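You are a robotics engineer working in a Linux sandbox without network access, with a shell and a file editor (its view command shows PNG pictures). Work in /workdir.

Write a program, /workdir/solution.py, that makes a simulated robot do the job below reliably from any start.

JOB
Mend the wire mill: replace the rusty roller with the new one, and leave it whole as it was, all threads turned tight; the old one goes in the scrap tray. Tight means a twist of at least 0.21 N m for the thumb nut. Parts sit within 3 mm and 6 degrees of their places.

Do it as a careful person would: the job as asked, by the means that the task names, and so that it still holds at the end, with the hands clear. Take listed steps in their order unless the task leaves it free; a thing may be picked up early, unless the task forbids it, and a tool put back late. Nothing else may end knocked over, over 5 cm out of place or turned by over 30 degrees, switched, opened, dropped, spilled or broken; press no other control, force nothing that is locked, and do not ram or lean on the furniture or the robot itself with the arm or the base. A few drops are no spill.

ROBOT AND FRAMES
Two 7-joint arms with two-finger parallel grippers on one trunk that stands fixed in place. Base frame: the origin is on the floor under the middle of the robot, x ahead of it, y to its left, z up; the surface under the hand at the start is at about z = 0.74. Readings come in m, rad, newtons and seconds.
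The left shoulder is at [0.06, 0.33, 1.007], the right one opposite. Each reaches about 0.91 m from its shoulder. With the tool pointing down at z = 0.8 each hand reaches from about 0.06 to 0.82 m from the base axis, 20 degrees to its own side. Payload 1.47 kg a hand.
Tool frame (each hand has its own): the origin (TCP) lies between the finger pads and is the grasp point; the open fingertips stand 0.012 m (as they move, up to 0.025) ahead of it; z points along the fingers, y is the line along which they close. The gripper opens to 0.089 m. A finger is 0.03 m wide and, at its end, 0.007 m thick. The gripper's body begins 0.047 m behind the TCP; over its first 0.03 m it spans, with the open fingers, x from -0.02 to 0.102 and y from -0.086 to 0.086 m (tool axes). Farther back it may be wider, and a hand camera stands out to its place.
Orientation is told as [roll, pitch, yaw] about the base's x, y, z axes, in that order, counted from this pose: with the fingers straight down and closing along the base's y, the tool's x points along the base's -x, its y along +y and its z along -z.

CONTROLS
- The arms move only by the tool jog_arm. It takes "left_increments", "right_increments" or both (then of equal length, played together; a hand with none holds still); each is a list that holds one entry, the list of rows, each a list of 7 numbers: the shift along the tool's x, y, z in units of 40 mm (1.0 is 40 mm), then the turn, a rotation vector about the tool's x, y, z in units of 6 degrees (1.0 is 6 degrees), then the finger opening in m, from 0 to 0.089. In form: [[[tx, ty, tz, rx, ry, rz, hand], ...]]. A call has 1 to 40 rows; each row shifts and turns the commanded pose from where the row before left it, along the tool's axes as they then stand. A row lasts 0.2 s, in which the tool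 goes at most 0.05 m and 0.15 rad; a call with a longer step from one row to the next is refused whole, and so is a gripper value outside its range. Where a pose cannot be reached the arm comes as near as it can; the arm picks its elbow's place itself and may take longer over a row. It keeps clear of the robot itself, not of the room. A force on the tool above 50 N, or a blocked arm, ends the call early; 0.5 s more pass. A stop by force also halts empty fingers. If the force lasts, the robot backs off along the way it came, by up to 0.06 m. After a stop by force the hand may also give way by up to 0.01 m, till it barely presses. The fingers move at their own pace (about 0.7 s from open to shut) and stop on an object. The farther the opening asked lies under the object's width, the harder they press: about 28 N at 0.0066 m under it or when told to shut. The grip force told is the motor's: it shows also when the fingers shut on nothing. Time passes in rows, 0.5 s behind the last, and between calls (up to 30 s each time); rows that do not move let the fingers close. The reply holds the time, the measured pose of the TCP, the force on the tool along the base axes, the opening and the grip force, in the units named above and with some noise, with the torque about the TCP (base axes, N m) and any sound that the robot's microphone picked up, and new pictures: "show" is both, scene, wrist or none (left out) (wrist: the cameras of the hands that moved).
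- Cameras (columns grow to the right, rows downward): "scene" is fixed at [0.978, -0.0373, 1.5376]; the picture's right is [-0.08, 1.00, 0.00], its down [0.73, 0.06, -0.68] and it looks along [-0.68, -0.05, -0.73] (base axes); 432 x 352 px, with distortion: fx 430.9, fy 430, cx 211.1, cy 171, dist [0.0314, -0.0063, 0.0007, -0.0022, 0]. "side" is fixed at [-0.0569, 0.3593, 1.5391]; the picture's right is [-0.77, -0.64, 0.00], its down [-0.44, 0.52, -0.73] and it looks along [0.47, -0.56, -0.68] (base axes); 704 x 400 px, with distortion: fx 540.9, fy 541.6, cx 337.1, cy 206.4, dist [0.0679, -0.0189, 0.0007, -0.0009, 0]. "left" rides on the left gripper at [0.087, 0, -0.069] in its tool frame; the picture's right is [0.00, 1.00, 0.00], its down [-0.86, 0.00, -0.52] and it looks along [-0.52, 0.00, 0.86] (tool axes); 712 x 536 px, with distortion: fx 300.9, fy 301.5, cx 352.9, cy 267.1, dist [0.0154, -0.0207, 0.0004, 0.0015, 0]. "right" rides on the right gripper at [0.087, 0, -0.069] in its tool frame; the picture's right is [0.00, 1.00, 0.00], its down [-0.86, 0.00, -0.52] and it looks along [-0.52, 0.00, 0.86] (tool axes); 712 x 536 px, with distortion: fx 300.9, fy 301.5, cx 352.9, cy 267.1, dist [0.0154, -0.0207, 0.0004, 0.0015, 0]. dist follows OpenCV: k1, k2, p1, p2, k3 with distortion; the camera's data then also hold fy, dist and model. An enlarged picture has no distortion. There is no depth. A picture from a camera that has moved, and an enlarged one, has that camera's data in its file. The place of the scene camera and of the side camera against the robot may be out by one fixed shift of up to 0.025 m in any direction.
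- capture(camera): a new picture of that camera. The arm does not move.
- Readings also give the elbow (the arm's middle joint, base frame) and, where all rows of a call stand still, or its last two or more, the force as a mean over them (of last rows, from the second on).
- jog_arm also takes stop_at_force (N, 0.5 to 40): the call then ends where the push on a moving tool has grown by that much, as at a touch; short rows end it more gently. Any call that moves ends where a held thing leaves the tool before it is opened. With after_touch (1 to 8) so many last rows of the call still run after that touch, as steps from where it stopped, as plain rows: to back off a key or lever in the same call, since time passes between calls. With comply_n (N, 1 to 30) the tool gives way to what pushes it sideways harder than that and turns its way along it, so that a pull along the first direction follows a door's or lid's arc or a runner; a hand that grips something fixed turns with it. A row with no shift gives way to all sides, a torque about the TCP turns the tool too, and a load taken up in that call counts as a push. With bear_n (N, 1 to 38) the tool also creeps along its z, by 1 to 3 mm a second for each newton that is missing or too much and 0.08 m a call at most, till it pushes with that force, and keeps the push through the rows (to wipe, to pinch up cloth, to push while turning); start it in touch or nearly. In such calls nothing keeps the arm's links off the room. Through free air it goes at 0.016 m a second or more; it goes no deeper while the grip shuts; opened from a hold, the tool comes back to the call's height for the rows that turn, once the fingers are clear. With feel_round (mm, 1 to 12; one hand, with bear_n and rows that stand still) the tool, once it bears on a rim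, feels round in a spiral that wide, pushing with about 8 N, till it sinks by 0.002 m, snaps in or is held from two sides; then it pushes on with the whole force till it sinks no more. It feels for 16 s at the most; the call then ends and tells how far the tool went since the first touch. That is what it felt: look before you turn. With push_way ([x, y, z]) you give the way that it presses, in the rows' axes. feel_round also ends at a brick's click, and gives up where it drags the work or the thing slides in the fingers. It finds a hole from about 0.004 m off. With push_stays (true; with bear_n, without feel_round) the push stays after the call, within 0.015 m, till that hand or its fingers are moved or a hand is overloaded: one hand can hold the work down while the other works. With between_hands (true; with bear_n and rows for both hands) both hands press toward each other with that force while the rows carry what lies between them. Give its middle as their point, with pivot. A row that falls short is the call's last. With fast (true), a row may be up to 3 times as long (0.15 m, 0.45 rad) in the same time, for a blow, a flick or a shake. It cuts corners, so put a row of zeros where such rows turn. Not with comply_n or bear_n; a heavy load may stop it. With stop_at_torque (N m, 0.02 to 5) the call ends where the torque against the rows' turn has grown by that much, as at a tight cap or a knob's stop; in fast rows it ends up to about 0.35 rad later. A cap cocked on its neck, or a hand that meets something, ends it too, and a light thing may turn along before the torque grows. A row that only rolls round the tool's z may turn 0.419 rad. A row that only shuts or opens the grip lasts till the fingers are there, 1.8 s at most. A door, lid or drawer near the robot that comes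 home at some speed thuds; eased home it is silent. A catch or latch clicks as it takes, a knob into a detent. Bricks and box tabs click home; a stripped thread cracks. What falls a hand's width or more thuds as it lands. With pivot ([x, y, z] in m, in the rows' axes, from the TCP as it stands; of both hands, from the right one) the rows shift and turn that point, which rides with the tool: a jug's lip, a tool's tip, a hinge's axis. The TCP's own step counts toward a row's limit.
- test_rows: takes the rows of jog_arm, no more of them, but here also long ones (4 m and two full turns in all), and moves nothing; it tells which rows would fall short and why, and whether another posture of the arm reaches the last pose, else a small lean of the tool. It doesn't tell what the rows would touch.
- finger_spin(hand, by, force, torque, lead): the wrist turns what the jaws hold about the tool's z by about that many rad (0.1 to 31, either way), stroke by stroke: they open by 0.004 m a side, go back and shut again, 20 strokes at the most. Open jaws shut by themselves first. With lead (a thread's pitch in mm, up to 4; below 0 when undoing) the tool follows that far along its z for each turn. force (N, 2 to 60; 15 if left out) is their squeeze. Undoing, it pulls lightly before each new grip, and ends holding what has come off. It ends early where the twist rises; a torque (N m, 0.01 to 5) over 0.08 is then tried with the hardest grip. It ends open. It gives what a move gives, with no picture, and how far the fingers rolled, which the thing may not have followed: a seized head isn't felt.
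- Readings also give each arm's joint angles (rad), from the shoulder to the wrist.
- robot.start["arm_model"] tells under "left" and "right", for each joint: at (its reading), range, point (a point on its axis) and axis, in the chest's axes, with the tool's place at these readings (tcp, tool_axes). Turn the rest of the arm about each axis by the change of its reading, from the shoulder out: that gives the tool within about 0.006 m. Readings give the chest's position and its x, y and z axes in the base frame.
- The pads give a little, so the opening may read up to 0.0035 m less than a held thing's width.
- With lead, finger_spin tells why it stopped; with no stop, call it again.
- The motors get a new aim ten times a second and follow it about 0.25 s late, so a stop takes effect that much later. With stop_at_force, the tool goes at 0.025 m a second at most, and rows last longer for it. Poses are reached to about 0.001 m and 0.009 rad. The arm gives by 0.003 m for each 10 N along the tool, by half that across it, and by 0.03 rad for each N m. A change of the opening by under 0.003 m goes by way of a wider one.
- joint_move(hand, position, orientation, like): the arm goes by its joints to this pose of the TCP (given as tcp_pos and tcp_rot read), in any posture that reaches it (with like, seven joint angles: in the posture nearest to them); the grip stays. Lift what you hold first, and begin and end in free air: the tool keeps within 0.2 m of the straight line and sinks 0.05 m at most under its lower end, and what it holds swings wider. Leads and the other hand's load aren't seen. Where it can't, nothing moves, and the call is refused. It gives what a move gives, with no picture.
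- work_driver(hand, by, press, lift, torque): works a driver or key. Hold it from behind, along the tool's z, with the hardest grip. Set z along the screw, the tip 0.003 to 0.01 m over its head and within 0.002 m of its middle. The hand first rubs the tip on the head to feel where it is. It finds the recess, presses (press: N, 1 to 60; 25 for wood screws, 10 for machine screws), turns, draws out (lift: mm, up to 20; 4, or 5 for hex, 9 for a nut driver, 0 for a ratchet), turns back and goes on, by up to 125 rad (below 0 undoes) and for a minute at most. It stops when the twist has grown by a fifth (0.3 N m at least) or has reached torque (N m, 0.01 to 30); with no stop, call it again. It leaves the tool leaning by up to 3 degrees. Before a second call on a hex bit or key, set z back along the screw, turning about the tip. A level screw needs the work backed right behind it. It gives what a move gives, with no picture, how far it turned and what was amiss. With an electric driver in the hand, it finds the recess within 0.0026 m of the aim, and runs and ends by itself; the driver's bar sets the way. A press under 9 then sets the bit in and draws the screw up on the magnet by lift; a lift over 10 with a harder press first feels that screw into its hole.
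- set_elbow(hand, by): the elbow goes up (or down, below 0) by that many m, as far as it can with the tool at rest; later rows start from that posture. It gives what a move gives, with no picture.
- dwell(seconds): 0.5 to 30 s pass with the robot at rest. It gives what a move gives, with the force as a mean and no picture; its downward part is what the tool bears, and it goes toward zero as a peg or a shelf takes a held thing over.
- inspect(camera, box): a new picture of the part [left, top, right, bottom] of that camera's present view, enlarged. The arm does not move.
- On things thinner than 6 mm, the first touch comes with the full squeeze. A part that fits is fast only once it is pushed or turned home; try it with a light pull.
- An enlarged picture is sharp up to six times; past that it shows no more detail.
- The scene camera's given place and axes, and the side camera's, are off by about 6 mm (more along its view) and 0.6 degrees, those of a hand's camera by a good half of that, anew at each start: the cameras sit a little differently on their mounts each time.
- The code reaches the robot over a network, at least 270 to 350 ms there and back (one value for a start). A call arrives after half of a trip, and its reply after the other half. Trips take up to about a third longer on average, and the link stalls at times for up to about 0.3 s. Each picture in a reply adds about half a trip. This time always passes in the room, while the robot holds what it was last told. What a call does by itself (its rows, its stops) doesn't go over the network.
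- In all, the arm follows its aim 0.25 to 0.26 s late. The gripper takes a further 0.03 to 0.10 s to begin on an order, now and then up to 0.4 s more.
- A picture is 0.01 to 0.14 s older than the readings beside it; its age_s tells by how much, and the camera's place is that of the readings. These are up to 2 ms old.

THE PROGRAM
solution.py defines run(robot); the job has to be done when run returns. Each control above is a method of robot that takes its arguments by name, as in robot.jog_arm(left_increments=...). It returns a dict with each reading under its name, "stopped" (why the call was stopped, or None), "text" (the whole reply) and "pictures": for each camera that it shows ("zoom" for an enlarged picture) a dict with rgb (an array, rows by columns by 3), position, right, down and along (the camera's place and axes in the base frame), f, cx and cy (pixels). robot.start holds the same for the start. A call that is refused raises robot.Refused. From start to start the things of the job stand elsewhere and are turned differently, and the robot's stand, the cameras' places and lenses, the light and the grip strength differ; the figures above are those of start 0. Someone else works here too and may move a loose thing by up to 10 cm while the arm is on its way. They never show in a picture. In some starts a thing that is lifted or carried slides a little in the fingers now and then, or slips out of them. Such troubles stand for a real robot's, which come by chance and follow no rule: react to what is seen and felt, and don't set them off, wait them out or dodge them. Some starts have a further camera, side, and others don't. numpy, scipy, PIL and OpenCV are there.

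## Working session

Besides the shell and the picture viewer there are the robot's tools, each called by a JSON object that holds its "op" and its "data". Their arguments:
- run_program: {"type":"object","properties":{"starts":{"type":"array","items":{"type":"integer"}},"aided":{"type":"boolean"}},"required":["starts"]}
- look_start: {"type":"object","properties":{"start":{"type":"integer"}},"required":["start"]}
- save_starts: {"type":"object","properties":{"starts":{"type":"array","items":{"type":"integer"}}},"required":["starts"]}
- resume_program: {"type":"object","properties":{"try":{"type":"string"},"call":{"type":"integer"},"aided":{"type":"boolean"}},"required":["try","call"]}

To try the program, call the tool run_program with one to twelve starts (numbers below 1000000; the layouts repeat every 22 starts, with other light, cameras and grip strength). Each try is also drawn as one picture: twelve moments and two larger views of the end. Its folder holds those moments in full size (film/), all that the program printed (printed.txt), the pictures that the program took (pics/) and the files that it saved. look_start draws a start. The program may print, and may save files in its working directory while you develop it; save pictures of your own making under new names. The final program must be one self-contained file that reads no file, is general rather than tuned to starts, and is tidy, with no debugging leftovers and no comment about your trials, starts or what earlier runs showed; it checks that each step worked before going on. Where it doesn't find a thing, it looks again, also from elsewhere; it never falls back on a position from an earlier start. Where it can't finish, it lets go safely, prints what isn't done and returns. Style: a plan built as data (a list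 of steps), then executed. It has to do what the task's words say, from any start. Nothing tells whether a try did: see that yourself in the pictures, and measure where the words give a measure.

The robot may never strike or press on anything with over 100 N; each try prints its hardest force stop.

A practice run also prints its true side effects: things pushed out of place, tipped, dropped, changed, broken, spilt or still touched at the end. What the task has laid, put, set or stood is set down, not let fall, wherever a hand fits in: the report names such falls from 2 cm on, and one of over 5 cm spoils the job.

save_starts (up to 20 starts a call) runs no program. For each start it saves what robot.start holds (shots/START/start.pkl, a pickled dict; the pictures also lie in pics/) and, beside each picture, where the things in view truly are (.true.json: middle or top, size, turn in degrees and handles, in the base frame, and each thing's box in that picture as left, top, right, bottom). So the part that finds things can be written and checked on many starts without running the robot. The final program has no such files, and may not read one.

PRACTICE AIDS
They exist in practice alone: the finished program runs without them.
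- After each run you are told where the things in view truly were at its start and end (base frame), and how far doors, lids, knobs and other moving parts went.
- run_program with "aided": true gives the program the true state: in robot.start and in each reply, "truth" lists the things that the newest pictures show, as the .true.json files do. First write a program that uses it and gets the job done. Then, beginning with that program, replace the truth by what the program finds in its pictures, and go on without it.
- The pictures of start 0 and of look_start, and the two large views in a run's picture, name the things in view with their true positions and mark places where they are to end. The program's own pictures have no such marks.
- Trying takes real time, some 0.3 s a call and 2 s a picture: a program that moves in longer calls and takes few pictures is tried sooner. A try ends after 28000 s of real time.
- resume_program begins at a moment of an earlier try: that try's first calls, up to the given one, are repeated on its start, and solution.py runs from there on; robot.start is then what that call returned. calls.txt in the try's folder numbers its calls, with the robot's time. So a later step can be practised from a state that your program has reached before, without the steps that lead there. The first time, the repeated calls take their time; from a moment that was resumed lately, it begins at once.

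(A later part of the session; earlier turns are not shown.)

```bash
cd /workdir && sed -n 251,463p src/a_shapes.py
```

```text
    def __init__(self, solids, patches, lines=(), order=1):
        self.solids, self.patches, self.lines, self.order = solids, patches, lines, order
        self.symmetries = [pose(yaw=k * TURN / order) for k in range(order)]
        self.skin = np.concatenate([solid.skin for solid in solids])
        self.hull = hull(self.skin)
        self.rest = -self.hull[:, 2].min()
        self.stills = np.array([[0.0, 0.0, 1.0]])

    def bottom(self, frame):
        return apply(frame, self.hull)[:, 2].min()

    def resting(self, frame, level=TABLE_HEIGHT):
        """A pose let down till the shape touches a level surface."""
        return raised(frame, level - self.bottom(frame))

    def lying(self, frame):
        """The nearest pose in which the shape lies still on the table."""
        return self.resting(righted(frame, max(self.stills, key=lambda up: up @ frame[2, :3])))


class PartShape(Shape):
    """The shape of a loose part.

    Spans are the ways across it, from finger to finger, and each passes through its core line.
    Shifts move a grip off the middle. Lies are the (roll, pitch) in which it may be let go: from
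    those up to 60 degrees it settles the right way up, in the others it stays.
    """

    def __init__(self, solids, patches, lines, spans, core, shifts, lies, rolls, order=1, flips=False):
        super().__init__(solids, patches, lines, order)
        self.symmetries += [tilt(np.pi)] * flips
        self.spans, self.core, self.shifts = (np.array(v) * MM for v in (spans, core, shifts))
        lies = [tilt(roll * DEG, pitch * DEG) for roll, pitch in lies]
        self.ups = np.array([(lie @ turn)[2, :3] for lie in lies for turn in self.symmetries])
        self.leans = np.repeat([lean(lie) for lie in lies], len(self.symmetries))
        self.stills = self.ups[(self.leans == 0) | (self.leans > 61 * DEG)]
        self.rolls = rolls

    def plain(self, frame):
        """Of the poses that look alike, the one that leans least; a nut's has its x level."""
        if self is NUT and lean(frame) > DEG:
            return frame @ pose(yaw=np.arctan2(-frame[2, 0], frame[2, 1]))
        return min([frame @ turn for turn in self.symmetries], key=lambda same: round(lean(same), 3))


STUD_X, STUD_TOP, THREAD_PITCH = 79, 146, 1.25 * MM

# The mill's origin is on the table between its studs, and its x points to the crank.
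MILL = Shape(
    [box(99.3, 50, (0, 14), 2), box(37, 20.5, (0, 46), 2), shaft((104, 151), 28, 8.6)]
    + mirrored(lambda s: [
        Solid((s * 36.7, s * 53), (-28, 28), (0, 60)),
        Solid((s * 36.7, s * 53), (-28, -12.2), (0, 114), bevel=1.5),
        Solid((s * 36.7, s * 53), (12.2, 28), (0, 114), bevel=1.5),
        post(s * STUD_X, 0, (0, 124), 8.9), post(s * STUD_X, 0, (124, STUD_TOP - 0.5), 3.4),
        post(s * 82, -36, (0, 15), 7), post(s * 82, 36, (0, 15), 7)]),
    [("blue", 1, grid((-93, -65, -30, 0, 30, 65, 93), (-43, 43), 14)),
     ("blue", 1, grid((-54, -36, -18, 0, 18, 36, 54), (-10, 10), 136)),
     ("blue", -1, np.r_[grid((-90, -45, 0, 45, 90), (-64, 64), 0),
                        grid((-113, 113), (-40, 40), 0)]),
     ("blue", -1, grid((-87, -71, 71, 87), (-7, 7), 153)),
     ("dark", 0.6, grid((118, 130, 142), (-3, 3), 34)),
     ("dark", -0.6, grid((-118, -130, -142), (-3, 3), 34))])

TRAY = Shape(
    [box(84, 46, (0, 4))] + mirrored(lambda s: [
        Solid((-80, 80), (s * 44.5, s * 47.5), (0, 24), bevel=0.5),
        Solid((s * 82, s * 85), (-42, 42), (0, 24), bevel=0.5)]),
    [("red", 1, grid(np.linspace(-75, 75, 6), (-38, 0, 38), 20)),
     ("red", -1, np.r_[grid((-60, 0, 60), (-60, 60), 20), grid((-97, 97), (-25, 25), 20)])],
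    order=2)

# The leaflet's face leans back; as an obstacle it counts as a flight of steps.
LEAFLET_LEAN = 27 * DEG


def on_leaflet(across, up):
    x, slant = grid(across, up).T
    return np.c_[x, slant * np.sin(LEAFLET_LEAN) - 94.5, slant * np.cos(LEAFLET_LEAN)]


LEAFLET_STEPS = (0, 5, 11, 18, 27, 38, 50, 65, 80, 100, 120, 145, 170, 195, 220, 245, 275)
LEAFLET = Shape(
    [Solid((-220, 220), (low * np.tan(LEAFLET_LEAN) - 95, 100), (low, high))
     for low, high in zip(LEAFLET_STEPS, LEAFLET_STEPS[1:])],
    [("blue", 1, np.r_[on_leaflet((-172, -150), (180, 195)), on_leaflet((-55, -25), (45, 80)),
                       on_leaflet((68, 110, 155), (48, 87))]),
     ("grey", 1, np.r_[on_leaflet(np.linspace(-198, 198, 7), (12, 135, 288)),
                       on_leaflet((-200, 45, 200), (40, 70, 100))]),
     ("blue", -1, np.r_[on_leaflet((-200, -108, 45, 185), (50, 90)),
                        on_leaflet((-160, -30, 110), (15, 135))]),
     ("grey", -0.5, grid(np.linspace(-190, 190, 7), -108, 0))])
LEAFLET_FOOT = Shape(
    LEAFLET.solids[:1],
    [("grey", 1, on_leaflet(np.linspace(-195, 195, 27), (2, 5, 9))),
     ("grey", -1, grid(np.linspace(-195, 195, 27), (-96.5, -99.5, -103.5), 0))])

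BRIDGE = PartShape(
    [box(94.7, 16, (-6, 6), 0.5)] + mirrored(lambda s: [
        Solid((s * 38, s * 52), (-9, 9), (-10, -6)), post(s * STUD_X, 0, (5, 6), 5, hollow=True)]),
    [("blue", 1, grid((-89, -60, -30, 0, 30, 60, 89), (-11, -4, 4, 11), 6)),
     ("blue", -1, np.r_[grid((-80, -40, 0, 40, 80), (-28, 28), 0), grid((-106, 106), (-8, 8), 0)])],
    [(0, 1, grid(np.linspace(-85, 85, 7), (-16, 16), 3)), (90, 0.5, grid((-95, 95), (-8, 8), 3))],
    spans=[(0, 32, 0), (0, -32, 0), (0, 0, 12), (0, 0, -12)], core=grid(range(-60, 61, 3), 0, (-3, 3)),
    shifts=(0, -12, 12, -24, 24), order=2, rolls=(0, 90, 180, -90),
    lies=[(0, 0), (15, 0), (30, 0), (45, 0), (58, 0), (0, 90), (90, 0), (180, 0)])

# The nut's origin is the middle of its head.
NUT = PartShape(
    [post(0, 0, (-5.8, 5.8), 15.5), post(0, 0, (-11, -5.8), 8.9),
     post(0, 0, (5, 5.8), 4.3, hollow=True), post(0, 0, (-11, -10.2), 4.3, hollow=True)],
    [("brass", 1, ring(10.5, 5.8)), ("brass", -1, ring(26, 5.8))],
    [(90 + 30 * k, 0.25, point[None]) for k, point in enumerate(ring(15.5, 5.8))],
    spans=ring(31, 0), core=grid(0, 0, (-4, 0, 4)), shifts=(0, -4, 4, -8, 8), order=12, rolls=(0, 90, 180),
    lies=[(0, 0), (15, 0), (30, 0), (45, 0), (90, 0), (180, 0)])


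def roller(barrel):
    """A roller has its origin in the middle of its barrel, and its x points to its gear."""
    return PartShape(
        [shaft((-35.4, 35.4), 0, 14.9), shaft((-55.4, -53), 0, 5.9), shaft((55.7, 64), 0, 15, 3)]
        + mirrored(lambda s: [
            Solid((s * 36.8, s * 53), (-11, 11), (-15.3, 15.3), bevel=1.5, weight=3)]),
        [(barrel, 1, grid((-26, -13, 0, 13, 26), (-7, 0, 7), 15)),
         ("brass", 0.6, grid((-48, -42, 42, 48), (-6, 0, 6), 15)),
         ("brass", -0.6, np.r_[grid((-45, 45), (-33, 33), 8), grid((-74, 76), (-6, 6), 8)]),
         ("dark", 0.4, grid((59, 62), (-8, 0, 8), 15)),
         ("dark", -0.4, grid((-59, -62), (-8, 0, 8), 15))],
        [(90, 2, grid((-53, -37, 37, 53), (-6, 0, 6), 15)),
         (0, 1, grid((-48, -42, 42, 48), (-11, 11), 15)),
         (0, 1, grid((-26, -13, 0, 13, 26), (-15.5, 15.5), 0)),
         (90, 0.5, grid(64, (-9, 0, 9), 8)),
         (90, -1, grid((-20, -10, 0, 10, 20), (-6, 6), 15))],
        spans=np.roll(ring(30, 0, 24), 1, axis=1), core=grid(range(-33, 34, 3), 0, 0),
        shifts=(0, -10, 10, -18, 18), flips=True, rolls=(0, 75, -75),
        lies=[(roll, 0) for roll in (0, -10, 10, -20, 20, -27, 27, -34, 34, -73, 73, 90)])


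FINGER_TIP = 24.6 * MM                  # ahead of the tool, when the fingers grip a part
PALM = [box(38, 50, (-230, -47)), Solid((-65, 0), (-35, 35), (-150, -90))]
CAMERA = Solid((20, 115), (-18, 18), (-130, -58))


@lru_cache(maxsize=None)
def gripper(opening):
    """The hand's solids in its tool frame, with the fingers this many mm apart."""
    gap = opening / 2
    tip = 55 * np.sqrt(1 - ((opening - 18) / 110) ** 2) - 30
    return PALM + mirrored(lambda s: [
        Solid((-16, 16), (s * gap, s * (gap + 8)), (tip - 15, tip)),
        Solid((-16, 16), (s * gap, s * (gap + 14)), (tip - 35, tip - 15)),
        Solid((-16, 16), (s * gap, s * (gap + 28)), (tip - 50, tip - 35)),
        Solid((-16, 16), (s * gap, s * (gap + 42)), (-100, tip - 50))])


@lru_cache(maxsize=None)
def hand_skin(opening):
    """Points on the hand, its camera and its wrist, and on the fingertips as they close."""
    gap = round(opening / MM) / 2
    solids = gripper(2 * gap) + [CAMERA, post(0, 0, (-300, -205), 115)] + mirrored(lambda s: [
        Solid((-16, 16), (s * (gap - 6), s * gap), (15, FINGER_TIP / MM))])
    return np.concatenate([solid.skin for solid in solids])


@lru_cache(maxsize=None)
def hand_hull(opening):
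    return hull(hand_skin(opening))


class Thing:
    """Something on the table: its shape, where it is, and for a part its seat in the mill."""

    def __init__(self, name, shape, seat=None):
        self.name, self.shape = name, shape
        self.seat = None if seat is None else pose(np.array(seat) * MM)
        self.pose = None
        self.mounted = False
        self.fell_at = None             # where it left the fingers, till it is laid down again
        self.height = 0.0               # of a nut on its stud, over its seat

    def lose(self, last_place):
        self.pose, self.mounted, self.fell_at = None, False, last_place[:2, 3]


class Terrain:
    """How high the things stand, as a map of the space in front of the robot."""

    CELL, CORNER, CELLS = 2 * MM, np.array([0.0, -0.9]), (600, 900)

    def __init__(self, things):
        self.maps = {0: np.full(self.CELLS[::-1], TABLE_HEIGHT, np.float32)}
        skins = [apply(thing.pose, solid.skin) for thing in things for solid in thing.shape.solids]
        for skin in sorted(skins, key=lambda skin: skin[:, 2].max()):
            cv2.fillConvexPoly(self.maps[0], cv2.convexHull(self.cells(skin)), skin[:, 2].max())

    def cells(self, points):
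        cells = np.rint((points[:, :2] - self.CORNER) / self.CELL).astype(np.int32)
        return np.clip(cells, 0, np.array(self.CELLS, np.int32) - 1)

    def heights(self, points, margin=0.0):
        """The height of the highest thing within a margin round each point."""
        reach = round(margin / self.CELL)
        if reach not in self.maps:
            disc = cv2.getStructuringElement(cv2.MORPH_ELLIPSE, (2 * reach + 1,) * 2)
            self.maps[reach] = cv2.dilate(self.maps[0], disc)
        x, y = self.cells(points).T
        return self.maps[reach][y, x]

    def headroom(self, frame, skin, margin, floor=TABLE_HEIGHT):
        """How far a body can sink from a pose, keeping a margin on all sides."""
        points = apply(frame, skin)
        return (points[:, 2] - np.maximum(self.heights(points, margin), floor)).min()
```

```bash
cd /workdir && cat src/b_vision.py; cat dev/hooks.py | head -80; cat exp/drop1.py; cat dev/ed.py
```

```text
# ------------------------------------------------------------------ pictures

Sighting = namedtuple("Sighting", "score pose")
Outline = namedtuple("Outline", "pixels normals weights by_pose by_mount share")
UNSEEN = Sighting(0.0, None)
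TRIALS = np.random.default_rng(0).uniform(-1, 1, (1500, 6))


def ramp(values, low, high):
    return np.clip((values - low) / (high - low), 0, 1)


def sample(image, pixels):
    """Interpolates an image at a two-dimensional array of pixel positions."""
    return cv2.remap(image, pixels.astype(np.float32), None, cv2.INTER_LINEAR,
                     borderMode=cv2.BORDER_REPLICATE)


def edge_strength(slopes, normals):
    """By how much a picture changes more across lines with these normals than along them."""
    xx, xy, yy = np.moveaxis(slopes, -1, 0)
    nx, ny = np.moveaxis(normals, -1, 0)
    across = np.maximum(xx * nx * nx + 2 * xy * nx * ny + yy * ny * ny, 0)
    return np.maximum(np.sqrt(across) - np.sqrt(np.maximum(xx + yy - across, 0)), 0)


def normals_of(tangents):
    x, y = np.moveaxis(tangents, -1, 0)
    length = np.hypot(x, y) + 1e-9
    return np.stack([-y / length, x / length], axis=-1)


def colour_maps(rgb):
    """How well each pixel fits each named colour, judged against the wood around it."""
    r, g, b = np.log(cv2.GaussianBlur(rgb.astype(np.float32), (0, 0), 0.8) + 8).transpose(2, 0, 1)
    warmth, redness, light = r - b, r - 2 * g + b, (r + g + b) / 3
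    wood = (warmth > -0.05) & (warmth < 1) & (redness < 0.12) & (light > np.median(light) - 0.5)

    def over_wood(values):
        usual = np.median(values[wood]) if wood.any() else np.median(values)
        coarse = np.where(wood, values - usual, 0)[::4, ::4]
        coarse = cv2.medianBlur(np.clip(128 + 100 * coarse, 0, 255).astype(np.uint8), 35)
        local = (cv2.resize(coarse, values.shape[::-1]).astype(np.float32) - 128) / 100
        return values - usual - local

    warmer, redder, lighter = over_wood(warmth), over_wood(redness), over_wood(light)
    blue, red = ramp(-warmth, 0.15, 0.35), ramp(redder, 0.15, 0.35)
    dark = ramp(-lighter, 0.5, 1.1) * ramp(-warmer, -0.1, 0.1) * ramp(warmth, -0.7, -0.4)
    brass = ramp(warmer, 0.08, 0.3) * ramp(-redder, -0.1, 0.05)
    gleam = ramp(r, np.log(240), np.log(258)) * ramp(lighter, 0.03, 0.15)
    pale = ramp(lighter, 0.2, 0.4) * ramp(warmer, -0.2, -0.08)
    grey = np.maximum(ramp(-warmer, 0.03, 0.15), ramp(-warmth, -0.2, -0.1))
    return {"blue": blue, "red": red, "dark": cv2.morphologyEx(dark, cv2.MORPH_CLOSE, np.ones((5, 5))),
            "brass": np.max([brass, gleam, pale], axis=0),
            "rust": ramp(warmer, 0.1, 0.3) * ramp(redder, 0.0, 0.12),
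            "grey": grey * (1 - blue) * (1 - dark)}


class View:
    """A picture of a hand camera. Its mount corrects the camera pose that the robot reports."""

    def __init__(self, picture, mount, hand):
        self.rgb, self.mount, self.hand = picture["rgb"], mount, hand
        axes = np.c_[picture["right"], picture["down"], picture["along"]]
        self.reported = twist([*picture["position"], *Rotation.from_matrix(axes).as_rotvec()])
        self.focal = np.array([picture["f"], picture.get("fy", picture["f"])])
        self.middle = np.array([picture["cx"], picture["cy"]])
        self.distortion = picture.get("dist", np.zeros(5))
        self.kept = np.ones(self.rgb.shape[:2], np.float32)     # 0 where edges are rubbed out

    @property
    def camera(self):
        return self.reported @ twist(self.mount)

    @cached_property
    def colours(self):
        return colour_maps(self.rgb)

    @cached_property
    def slopes(self):
        """The structure tensor (xx, xy, yy) of the picture's colours."""
        image = cv2.GaussianBlur(np.sqrt(self.rgb.astype(np.float32) / 255), (0, 0), 0.7)
        dy, dx = np.gradient(image, axis=(0, 1))
        return np.dstack([(dx * dx).sum(axis=2), (dx * dy).sum(axis=2), (dy * dy).sum(axis=2)])

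    def pixels(self, local):
        """Projects points given in the camera's frame."""
        x, y = local[:, :2].T / np.maximum(local[:, 2], 0.001)
        k1, k2, p1, p2, k3 = self.distortion
        r2 = np.minimum(x * x + y * y, 2.5)
        gain = 1 + r2 * (k1 + r2 * (k2 + r2 * k3))
        return self.middle + self.focal * np.c_[x * gain + 2 * p1 * x * y + p2 * (r2 + 2 * x * x),
                                                y * gain + 2 * p2 * x * y + p1 * (r2 + 2 * y * y)]

    def project(self, points, blockers):
        """The pixels of points in the base frame, and which of the points are in plain view.

        Blockers are (pose, solids) pairs that may stand in the way, as the own hand does.
        """
        camera = self.camera
        pixels = self.pixels(apply(inv(camera), points))
        size = np.array(self.rgb.shape[1::-1])
        shown = ((pixels > 3) & (pixels < size - 4)).all(axis=1)
        for frame, solids in [self.hand, *blockers]:
            to_local = inv(frame)
            shown[shown] = ~hidden(solids, apply(to_local, points[shown]), apply(to_local, camera[:3, 3]))
        return pixels, shown

    def outline(self, solids, frame, blockers):
        """The visible edges, and how each moves across itself with the pose and the mount."""
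        to_camera = inv(self.camera) @ frame
        eye = inv(to_camera)[:3, 3]
        edges = [solid.edges(eye) for solid in solids]
        weights = np.repeat([solid.weight for solid in solids], [len(rows) for rows in edges])
        points, ways = np.concatenate(edges).transpose(1, 0, 2)
        placed = apply(frame, points)
        clear = np.flatnonzero((placed[:, 2] > TABLE_HEIGHT + 2.5 * MM) & ~hidden(solids, points, eye))
        pixels, shown = self.project(placed[clear], blockers)
        points, ways, weights = (values[clear[shown]] for values in (points, ways, weights))
        pixels = pixels[shown]
        local = apply(to_camera, points)
        rates = np.dstack([self.pixels(local + step) - pixels for step in np.eye(3) * 1e-6]) * 1e6
        normals = normals_of(np.einsum("nij,nj->ni", rates, ways @ to_camera[:3, :3].T))
        rate = np.einsum("ni,nij->nj", normals, rates)
        own_rate = rate @ to_camera[:3, :3]
        return Outline(pixels, normals, weights, np.c_[own_rate, np.cross(points, own_rate)],
                       -np.c_[rate, np.cross(local, rate)], shown.sum() / max(len(shown), 1))

    def without(self, bodies):
        """A copy of the view with the edges of these (pose, solids) pairs rubbed out."""
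        view = copy.copy(self)
        view.kept = np.ones_like(self.kept)
        for k, (frame, solids) in enumerate(bodies):
            outline = self.outline(solids, frame, bodies[:k] + bodies[k + 1:])
            along = normals_of(outline.normals) * 2.5 * MM * norm(outline.by_pose[:, :3], axis=1)[:, None]
            strokes = np.stack([outline.pixels - along, outline.pixels + along], axis=1)
            cv2.polylines(view.kept, np.rint(strokes).astype(np.int32), False, 0, 2)
        view.slopes = self.slopes * view.kept[..., None]
        return view

    def contrast(self, outline, offsets):
        """The strength of edges that run along the outline, at these offsets across it."""
        pixels = outline.pixels[:, None] + offsets[:, None] * outline.normals[:, None]
        return edge_strength(sample(self.slopes, pixels), outline.normals[:, None])

    def nearest_edges(self, outline, reach):
        """The offset of the clearest edge near each outline point, and the weight it deserves."""
        offsets = np.arange(-reach - 0.5, reach + 0.6, 0.5)
        strength = self.contrast(outline, offsets)
        left, middle, right = strength[:, :-2], strength[:, 1:-1], strength[:, 2:]
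        peaks = middle * (middle >= np.maximum(left, right))
        best = (peaks * np.exp(-(offsets[1:-1] / reach) ** 2)).argmax(axis=1)
        at = np.arange(len(best)), best
        bend = np.minimum(left[at] - 2 * middle[at] + right[at], -1e-6)
        found = offsets[best + 1] + np.clip(0.25 * (left[at] - right[at]) / bend, -0.5, 0.5)
        return found, ramp(peaks[at], 0.008, 0.03) / (1 + (2 * found / reach) ** 2)

    def vote(self, outline, spread):
        """Of many pose changes within the spread, the one that lays the outline on most edges."""
        trials, skip = TRIALS * spread, len(outline.pixels) // 400 + 1
        shifts = outline.by_pose[::skip].astype(np.float32) @ trials.T.astype(np.float32)
        reach = int(min(np.abs(shifts).max(), 90)) + 1
        strength = self.contrast(outline, np.arange(-reach, reach + 1.0))[::skip]
        strength = cv2.GaussianBlur(strength / (strength + 0.04), (0, 1), 0.5 + shifts.std() / 5,
                                    sigmaY=0.1)
        rows = np.repeat(np.arange(len(shifts), dtype=np.float32)[:, None], len(trials), axis=1)
        votes = cv2.remap(strength, shifts + reach, rows, cv2.INTER_NEAREST, borderMode=cv2.BORDER_REPLICATE)
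        return trials[(outline.weights[::skip] @ votes).argmax()]

    def fit(self, solids, frame, spread, blockers):
        """Moves a pose, by about the spread in each of its own axes, onto the picture's edges."""
        moved = np.zeros(6)
        for scale, reach in ((1, 0), (0.45, 0), (0.2, 0), (0, 3), (0, 2), (0, 2)):
            outline = self.outline(solids, frame, blockers)
            if len(outline.pixels) < 15:
                return UNSEEN
            if scale:
                step = self.vote(outline, spread * scale)
            else:
                found, weight = self.nearest_edges(outline, reach)
                step = solve(outline.by_pose, found, weight, moved, spread / 2)
            frame, moved = frame @ twist(step), moved + step
        millimetre = np.median(norm(outline.by_pose[:, :3], axis=1)) * MM
        if millimetre > reach:
            _, weight = self.nearest_edges(outline, millimetre)
        kept = sample(self.kept, outline.pixels[None])[0] ** 2 + 1e-6
        return Sighting(np.average(weight, weights=kept * outline.weights)
                        * ramp(outline.share * kept.mean(), 0.15, 0.5), frame)

    def likeness(self, shape, frame, blockers):
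        """How well the colours at a pose agree with a shape's patches: 1 at best."""
        if lean(frame) > 20 * DEG:
            frame = facing(frame, self.camera[:3, 3])
        colours, weights, points = zip(*shape.patches)
        seen = self.project(apply(frame, np.concatenate(points) * MM), blockers)
        ends = np.cumsum([len(patch) for patch in points])[:-1]
        total = most = 0.0
        for colour, weight, pixels, shown in zip(colours, weights, *(np.split(a, ends) for a in seen)):
            total += weight * (sample(self.colours[colour], pixels[None])[0] * shown).mean()
            most += max(weight, 0) * max(shown.mean(), 0.5)
        return total / most

    def sweep(self, shape, centre, radius, blockers, terrain, count, floor=TABLE_HEIGHT):
        """The free poses on a level, near a place, where a shape's patches and lines fit best."""
        height = floor + shape.rest
        size = max(np.abs(points[:, :2]).max() for _, _, points in shape.patches) * MM
        cell = max(2.5 * MM, size / 30, radius / 130)
        pad = int(1.5 * size / cell)
        width = 2 * int(radius / cell) + 1
        knots = (width + 2 * pad) // 4 + 1
        corner = centre - (width // 2 + pad) * cell
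        plane = corner + (grid(range(knots), range(knots)) * 4 + 1.5) * cell
        blur = max(1.0, 0.5 * cell * self.focal[0] / (self.camera[2, 3] - height))
        slopes = cv2.GaussianBlur(self.slopes, (0, 0), blur)

        @lru_cache(maxsize=None)
        def seen_at(level):
            points = np.c_[plane, np.full(len(plane), height + level * MM)]
            pixels, shown = self.project(points, blockers)
            shown &= terrain.heights(points) < floor + 6 * MM
            coarse = np.c_[pixels, shown].reshape(knots, knots, 3).astype(np.float32)
            fine = cv2.resize(coarse, None, fx=4, fy=4)
            return fine[..., :2], fine[..., 2], np.gradient(fine[..., :2], axis=(0, 1))

        @lru_cache(maxsize=None)
        def layer(cue, level):
            pixels, shown, (along_x, along_y) = seen_at(level)
            if cue in self.colours:
                values = sample(self.colours[cue], pixels)
            else:
                normals = normals_of(math.cos(cue * DEG) * along_x + math.sin(cue * DEG) * along_y)
                values = ramp(edge_strength(sample(slopes, pixels), normals), 0.003, 0.03)
            return cv2.GaussianBlur((values * shown).astype(np.float32), (0, 0), 0.6)

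        yaws = np.arange(0, 360 // shape.order, 5)
        scores = np.zeros((len(yaws), width, width), np.float32)
        for score, yaw in zip(scores, yaws):
            lines = [(15 * round((way + yaw) / 15) % 180, *rest) for way, *rest in shape.lines]
            for cue, weight, points in shape.patches + lines:
                cells = np.rint(apply(pose(yaw=yaw * DEG), points)[:, :2] * MM / cell).astype(int)
                for (i, j), z in zip(cells + pad, points[:, 2]):
                    values = layer(cue, round(z))[i:i + width, j:j + width]
                    cv2.scaleAdd(values, weight / len(points), score, score)
        poses = []
        for _ in range(count):
            k, i, j = np.unravel_index(scores.argmax(), scores.shape)
            place = corner + np.array([i + pad, j + pad]) * cell
            poses.append(pose((*place, height), yaws[k] * DEG))
            alike = np.abs(wrap((yaws - yaws[k]) * DEG * shape.order)) < 25 * DEG * shape.order
            scores[alike, max(i - 5, 0):i + 6, max(j - 5, 0):j + 6] = -9
        return poses


def solve(rates, found, weight, moved, leeway):
    """The least-squares step onto the found edges; leeway limits how far it strays in all."""
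    stiffness = 2 / np.maximum(leeway, 1e-7)
    weight = np.sqrt(weight)
    return np.linalg.lstsq(np.r_[rates * weight[:, None], np.diag(stiffness)],
                           np.r_[found * weight, -moved * stiffness], rcond=None)[0]


def spread(x=0.0, y=0.0, z=0.0, roll=0.0, pitch=0.0, yaw=0.0):
    """How far a pose may be off along (mm) and about (degrees) its own axes."""
    return np.r_[np.array([x, y, z]) * MM, np.array([roll, pitch, yaw]) * DEG]


def turned(leeway, frame):
    """A spread, told in the axes of a pose instead of those that the pose is given in."""
    return (leeway.reshape(2, 3) @ np.abs(frame[:3, :3])).ravel()


def best(sightings):
    return max(sightings, key=lambda sighting: sighting.score, default=UNSEEN)


# ---- DEV
import pickle as _pk, time as _tm
np.set_printoptions(suppress=True, linewidth=200, precision=3)
_LOG = open("log.txt", "w"); _VIEWS = []; _T = [0.0, 0]; _LAST = {}; _JOB = []
DROP = {"p": 0.0, "only": None, "max": 0, "n": 0}
def note(*a):
    print("%6.1f #%d" % tuple(_T), *a, file=_LOG, flush=True)
def note_job(job): _JOB[:] = [job]
def describe(P):
    if P is None: return "-"
    return "(%.4f %.4f %.4f y%.0f p%.0f r%.0f)" % (*P[:3, 3], heading(P) / DEG, -np.arcsin(np.clip(P[2, 0], -1, 1)) / DEG, np.arctan2(P[2, 1], P[2, 2]) / DEG)
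def _truth(reply):
    _LAST["now"] = reply.get("truth")
    for t in reply.get("truth") or []:
        if "centre" in t:
            v = (tuple(t["centre"]), t.get("yaw"), t.get("tilt"))
            if v not in _LAST.setdefault(t["name"], [])[-2:]:
                _LAST[t["name"]].append(v); note("      truth", t["name"], *v)
def note_reply(arm, reply, rows, stop):
    s = arm.side; _T[0] = reply["t"]
    extra = " | ".join(l for l in reply["text"].split("\n") if not l.startswith(("t:", "left_", "right_", "chest")) and "joints allow" not in l)
    note("    jog", s[0], len(rows), stop or "", reply[s + "_tcp_pos"], np.degrees(reply[s + "_tcp_rot"]).round(1), "F", reply[s + "_contact_force"], "Tz", reply[s + "_ft_torque"][2], "w", arm.width, reply[s + "_grasp_force"], "q", np.round(reply[s + "_joint angles"], 2), extra[:200])
def note_view(bench, arm, view):
    _VIEWS.append(dict(call=_T[1], side=arm.side, tool=arm.tool, width=arm.width, mount=arm.mount.copy(), load=arm.load and arm.load.name, hold=arm.hold, truth=_LAST.get("now"),
                       reported=view.reported, things={n: (t.pose, t.mounted, t.fell_at) for n, t in bench.things.items()}))
    _pk.dump(_VIEWS, open("views.pkl", "wb")); note("view", arm.side, len(_VIEWS) - 1)
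def note_map(rough):
    cv2.imwrite("rough_map.png", (rough * 255).astype(np.uint8))
CAP = [1900, 600]
class _Cap(Exception): pass
class _Spy:
    def __init__(s, r):
        s._r = r; s.start = r.start; s.Refused = r.Refused
        s.rng = np.random.default_rng([int(abs(x) * 1e4) for x in r.start["left_tcp_pos"]] + [int(r.start["pictures"]["left"]["f"] * 100), DROP.get("seed", 0)])
    def drop(s, k):
        key = [n for n in k if n.endswith("increments")][0]; rows = k[key][0]
        arm = [a for a in _JOB[0].arms if key.startswith(a.side)][0]
        if not arm.load or DROP["n"] >= DROP["max"] or len(rows) < 4 or len(k) > 1 or (DROP["only"] and not any(o in arm.load.name for o in DROP["only"])): return None
        if arm.load.fell_at is not None or sum(norm(r[:3]) for r in rows) < 1: return None
        hit = np.flatnonzero(s.rng.random(len(rows)) < DROP["p"])
        if not len(hit): return None
        i = min(hit[0], 33); DROP["n"] += 1
        rows = rows[:i] + [r[:6] + [0.045] for r in rows[i:i + 2]] + [[0] * 6 + [0.045]] + [[0] * 6 + [SHUT]] * 3
        o = s._r.jog_arm(**{key: [rows]}); note("DROPPED", arm.load.name, o[arm.side + "_tcp_pos"]); return o
    def __getattr__(s, n):
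        f = getattr(s._r, n)
        def call(**k):
            if _T[0] > CAP[0] or _tm.process_time() > CAP[1]: raise _Cap()
            o = (n == "jog_arm" and DROP["p"] and s.drop(k)) or f(**k); _T[1] += 1
            if n == "capture": _truth(o)
            return o
        return call
_run = run
def run(robot):
    t0 = _tm.process_time(); _truth(robot.start)
    try: _run(_Spy(robot))
    except _Cap: print("CAPPED")
    print("sim time", _T[0], "calls", _T[1], "cpu", round(_tm.process_time() - t0))
DROP.update(p=0.03,max=2,seed=1)
A,B,C,D,J=['/workdir/src/'+n+'.py' for n in ('a_shapes','b_vision','c_arm','d_bench','e_job')]
def sub(p,a,b):
    s=open(p).read(); assert s.count(a)==1,(p,a,s.count(a)); open(p,'w').write(s.replace(a,b))
def span(p,a,z,b):
    s=open(p).read(); assert s.count(a)==1,(p,a,s.count(a)); i=s.index(a); j=s.index(z,i); open(p,'w').write(s[:i]+b+s[j:])
```

```bash
cd /workdir && grep -nv '#DEV$' src/*.py | awk -F: '{l=$0; sub(/^[^:]*:[^:]*:/,"",l); if (length(l)>100) print $1":"$2":"length(l)}' | tr '\n' ' '; python3 -m pyflakes --version; python3 -c "import vulture" 
```

```text
src/a_shapes.py:180:105 src/a_shapes.py:194:105 src/a_shapes.py:280:103 src/a_shapes.py:294:101 src/a_shapes.py:355:103 src/a_shapes.py:365:107 src/b_vision.py:55:103 src/b_vision.py:108:106 src/b_vision.py:119:103 src/b_vision.py:137:106 src/b_vision.py:169:109 src/b_vision.py:200:103 src/c_arm.py:113:102 src/d_bench.py:97:107 src/d_bench.py:132:113 src/d_bench.py:133:108 src/d_bench.py:158:105 src/d_bench.py:167:109 src/d_bench.py:251:101 src/d_bench.py:253:108 src/d_bench.py:358:101 src/e_job.py:12:104 src/e_job.py:203:102 src/e_job.py:220:109 src/e_job.py:227:101 src/e_job.py:236:102 src/e_job.py:237:101 src/e_job.py:249:105 src/e_job.py:329:101 src/e_job.py:398:101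 src/e_job.py:449:102 src/e_job.py:471:103 src/e_job.py:497:105 
python3.13: No module named pyflakes
Traceback (most recent call last):
  File "<string>", line 1, in <module>
    import vulture
ModuleNotFoundError: No module named 'vulture'
```

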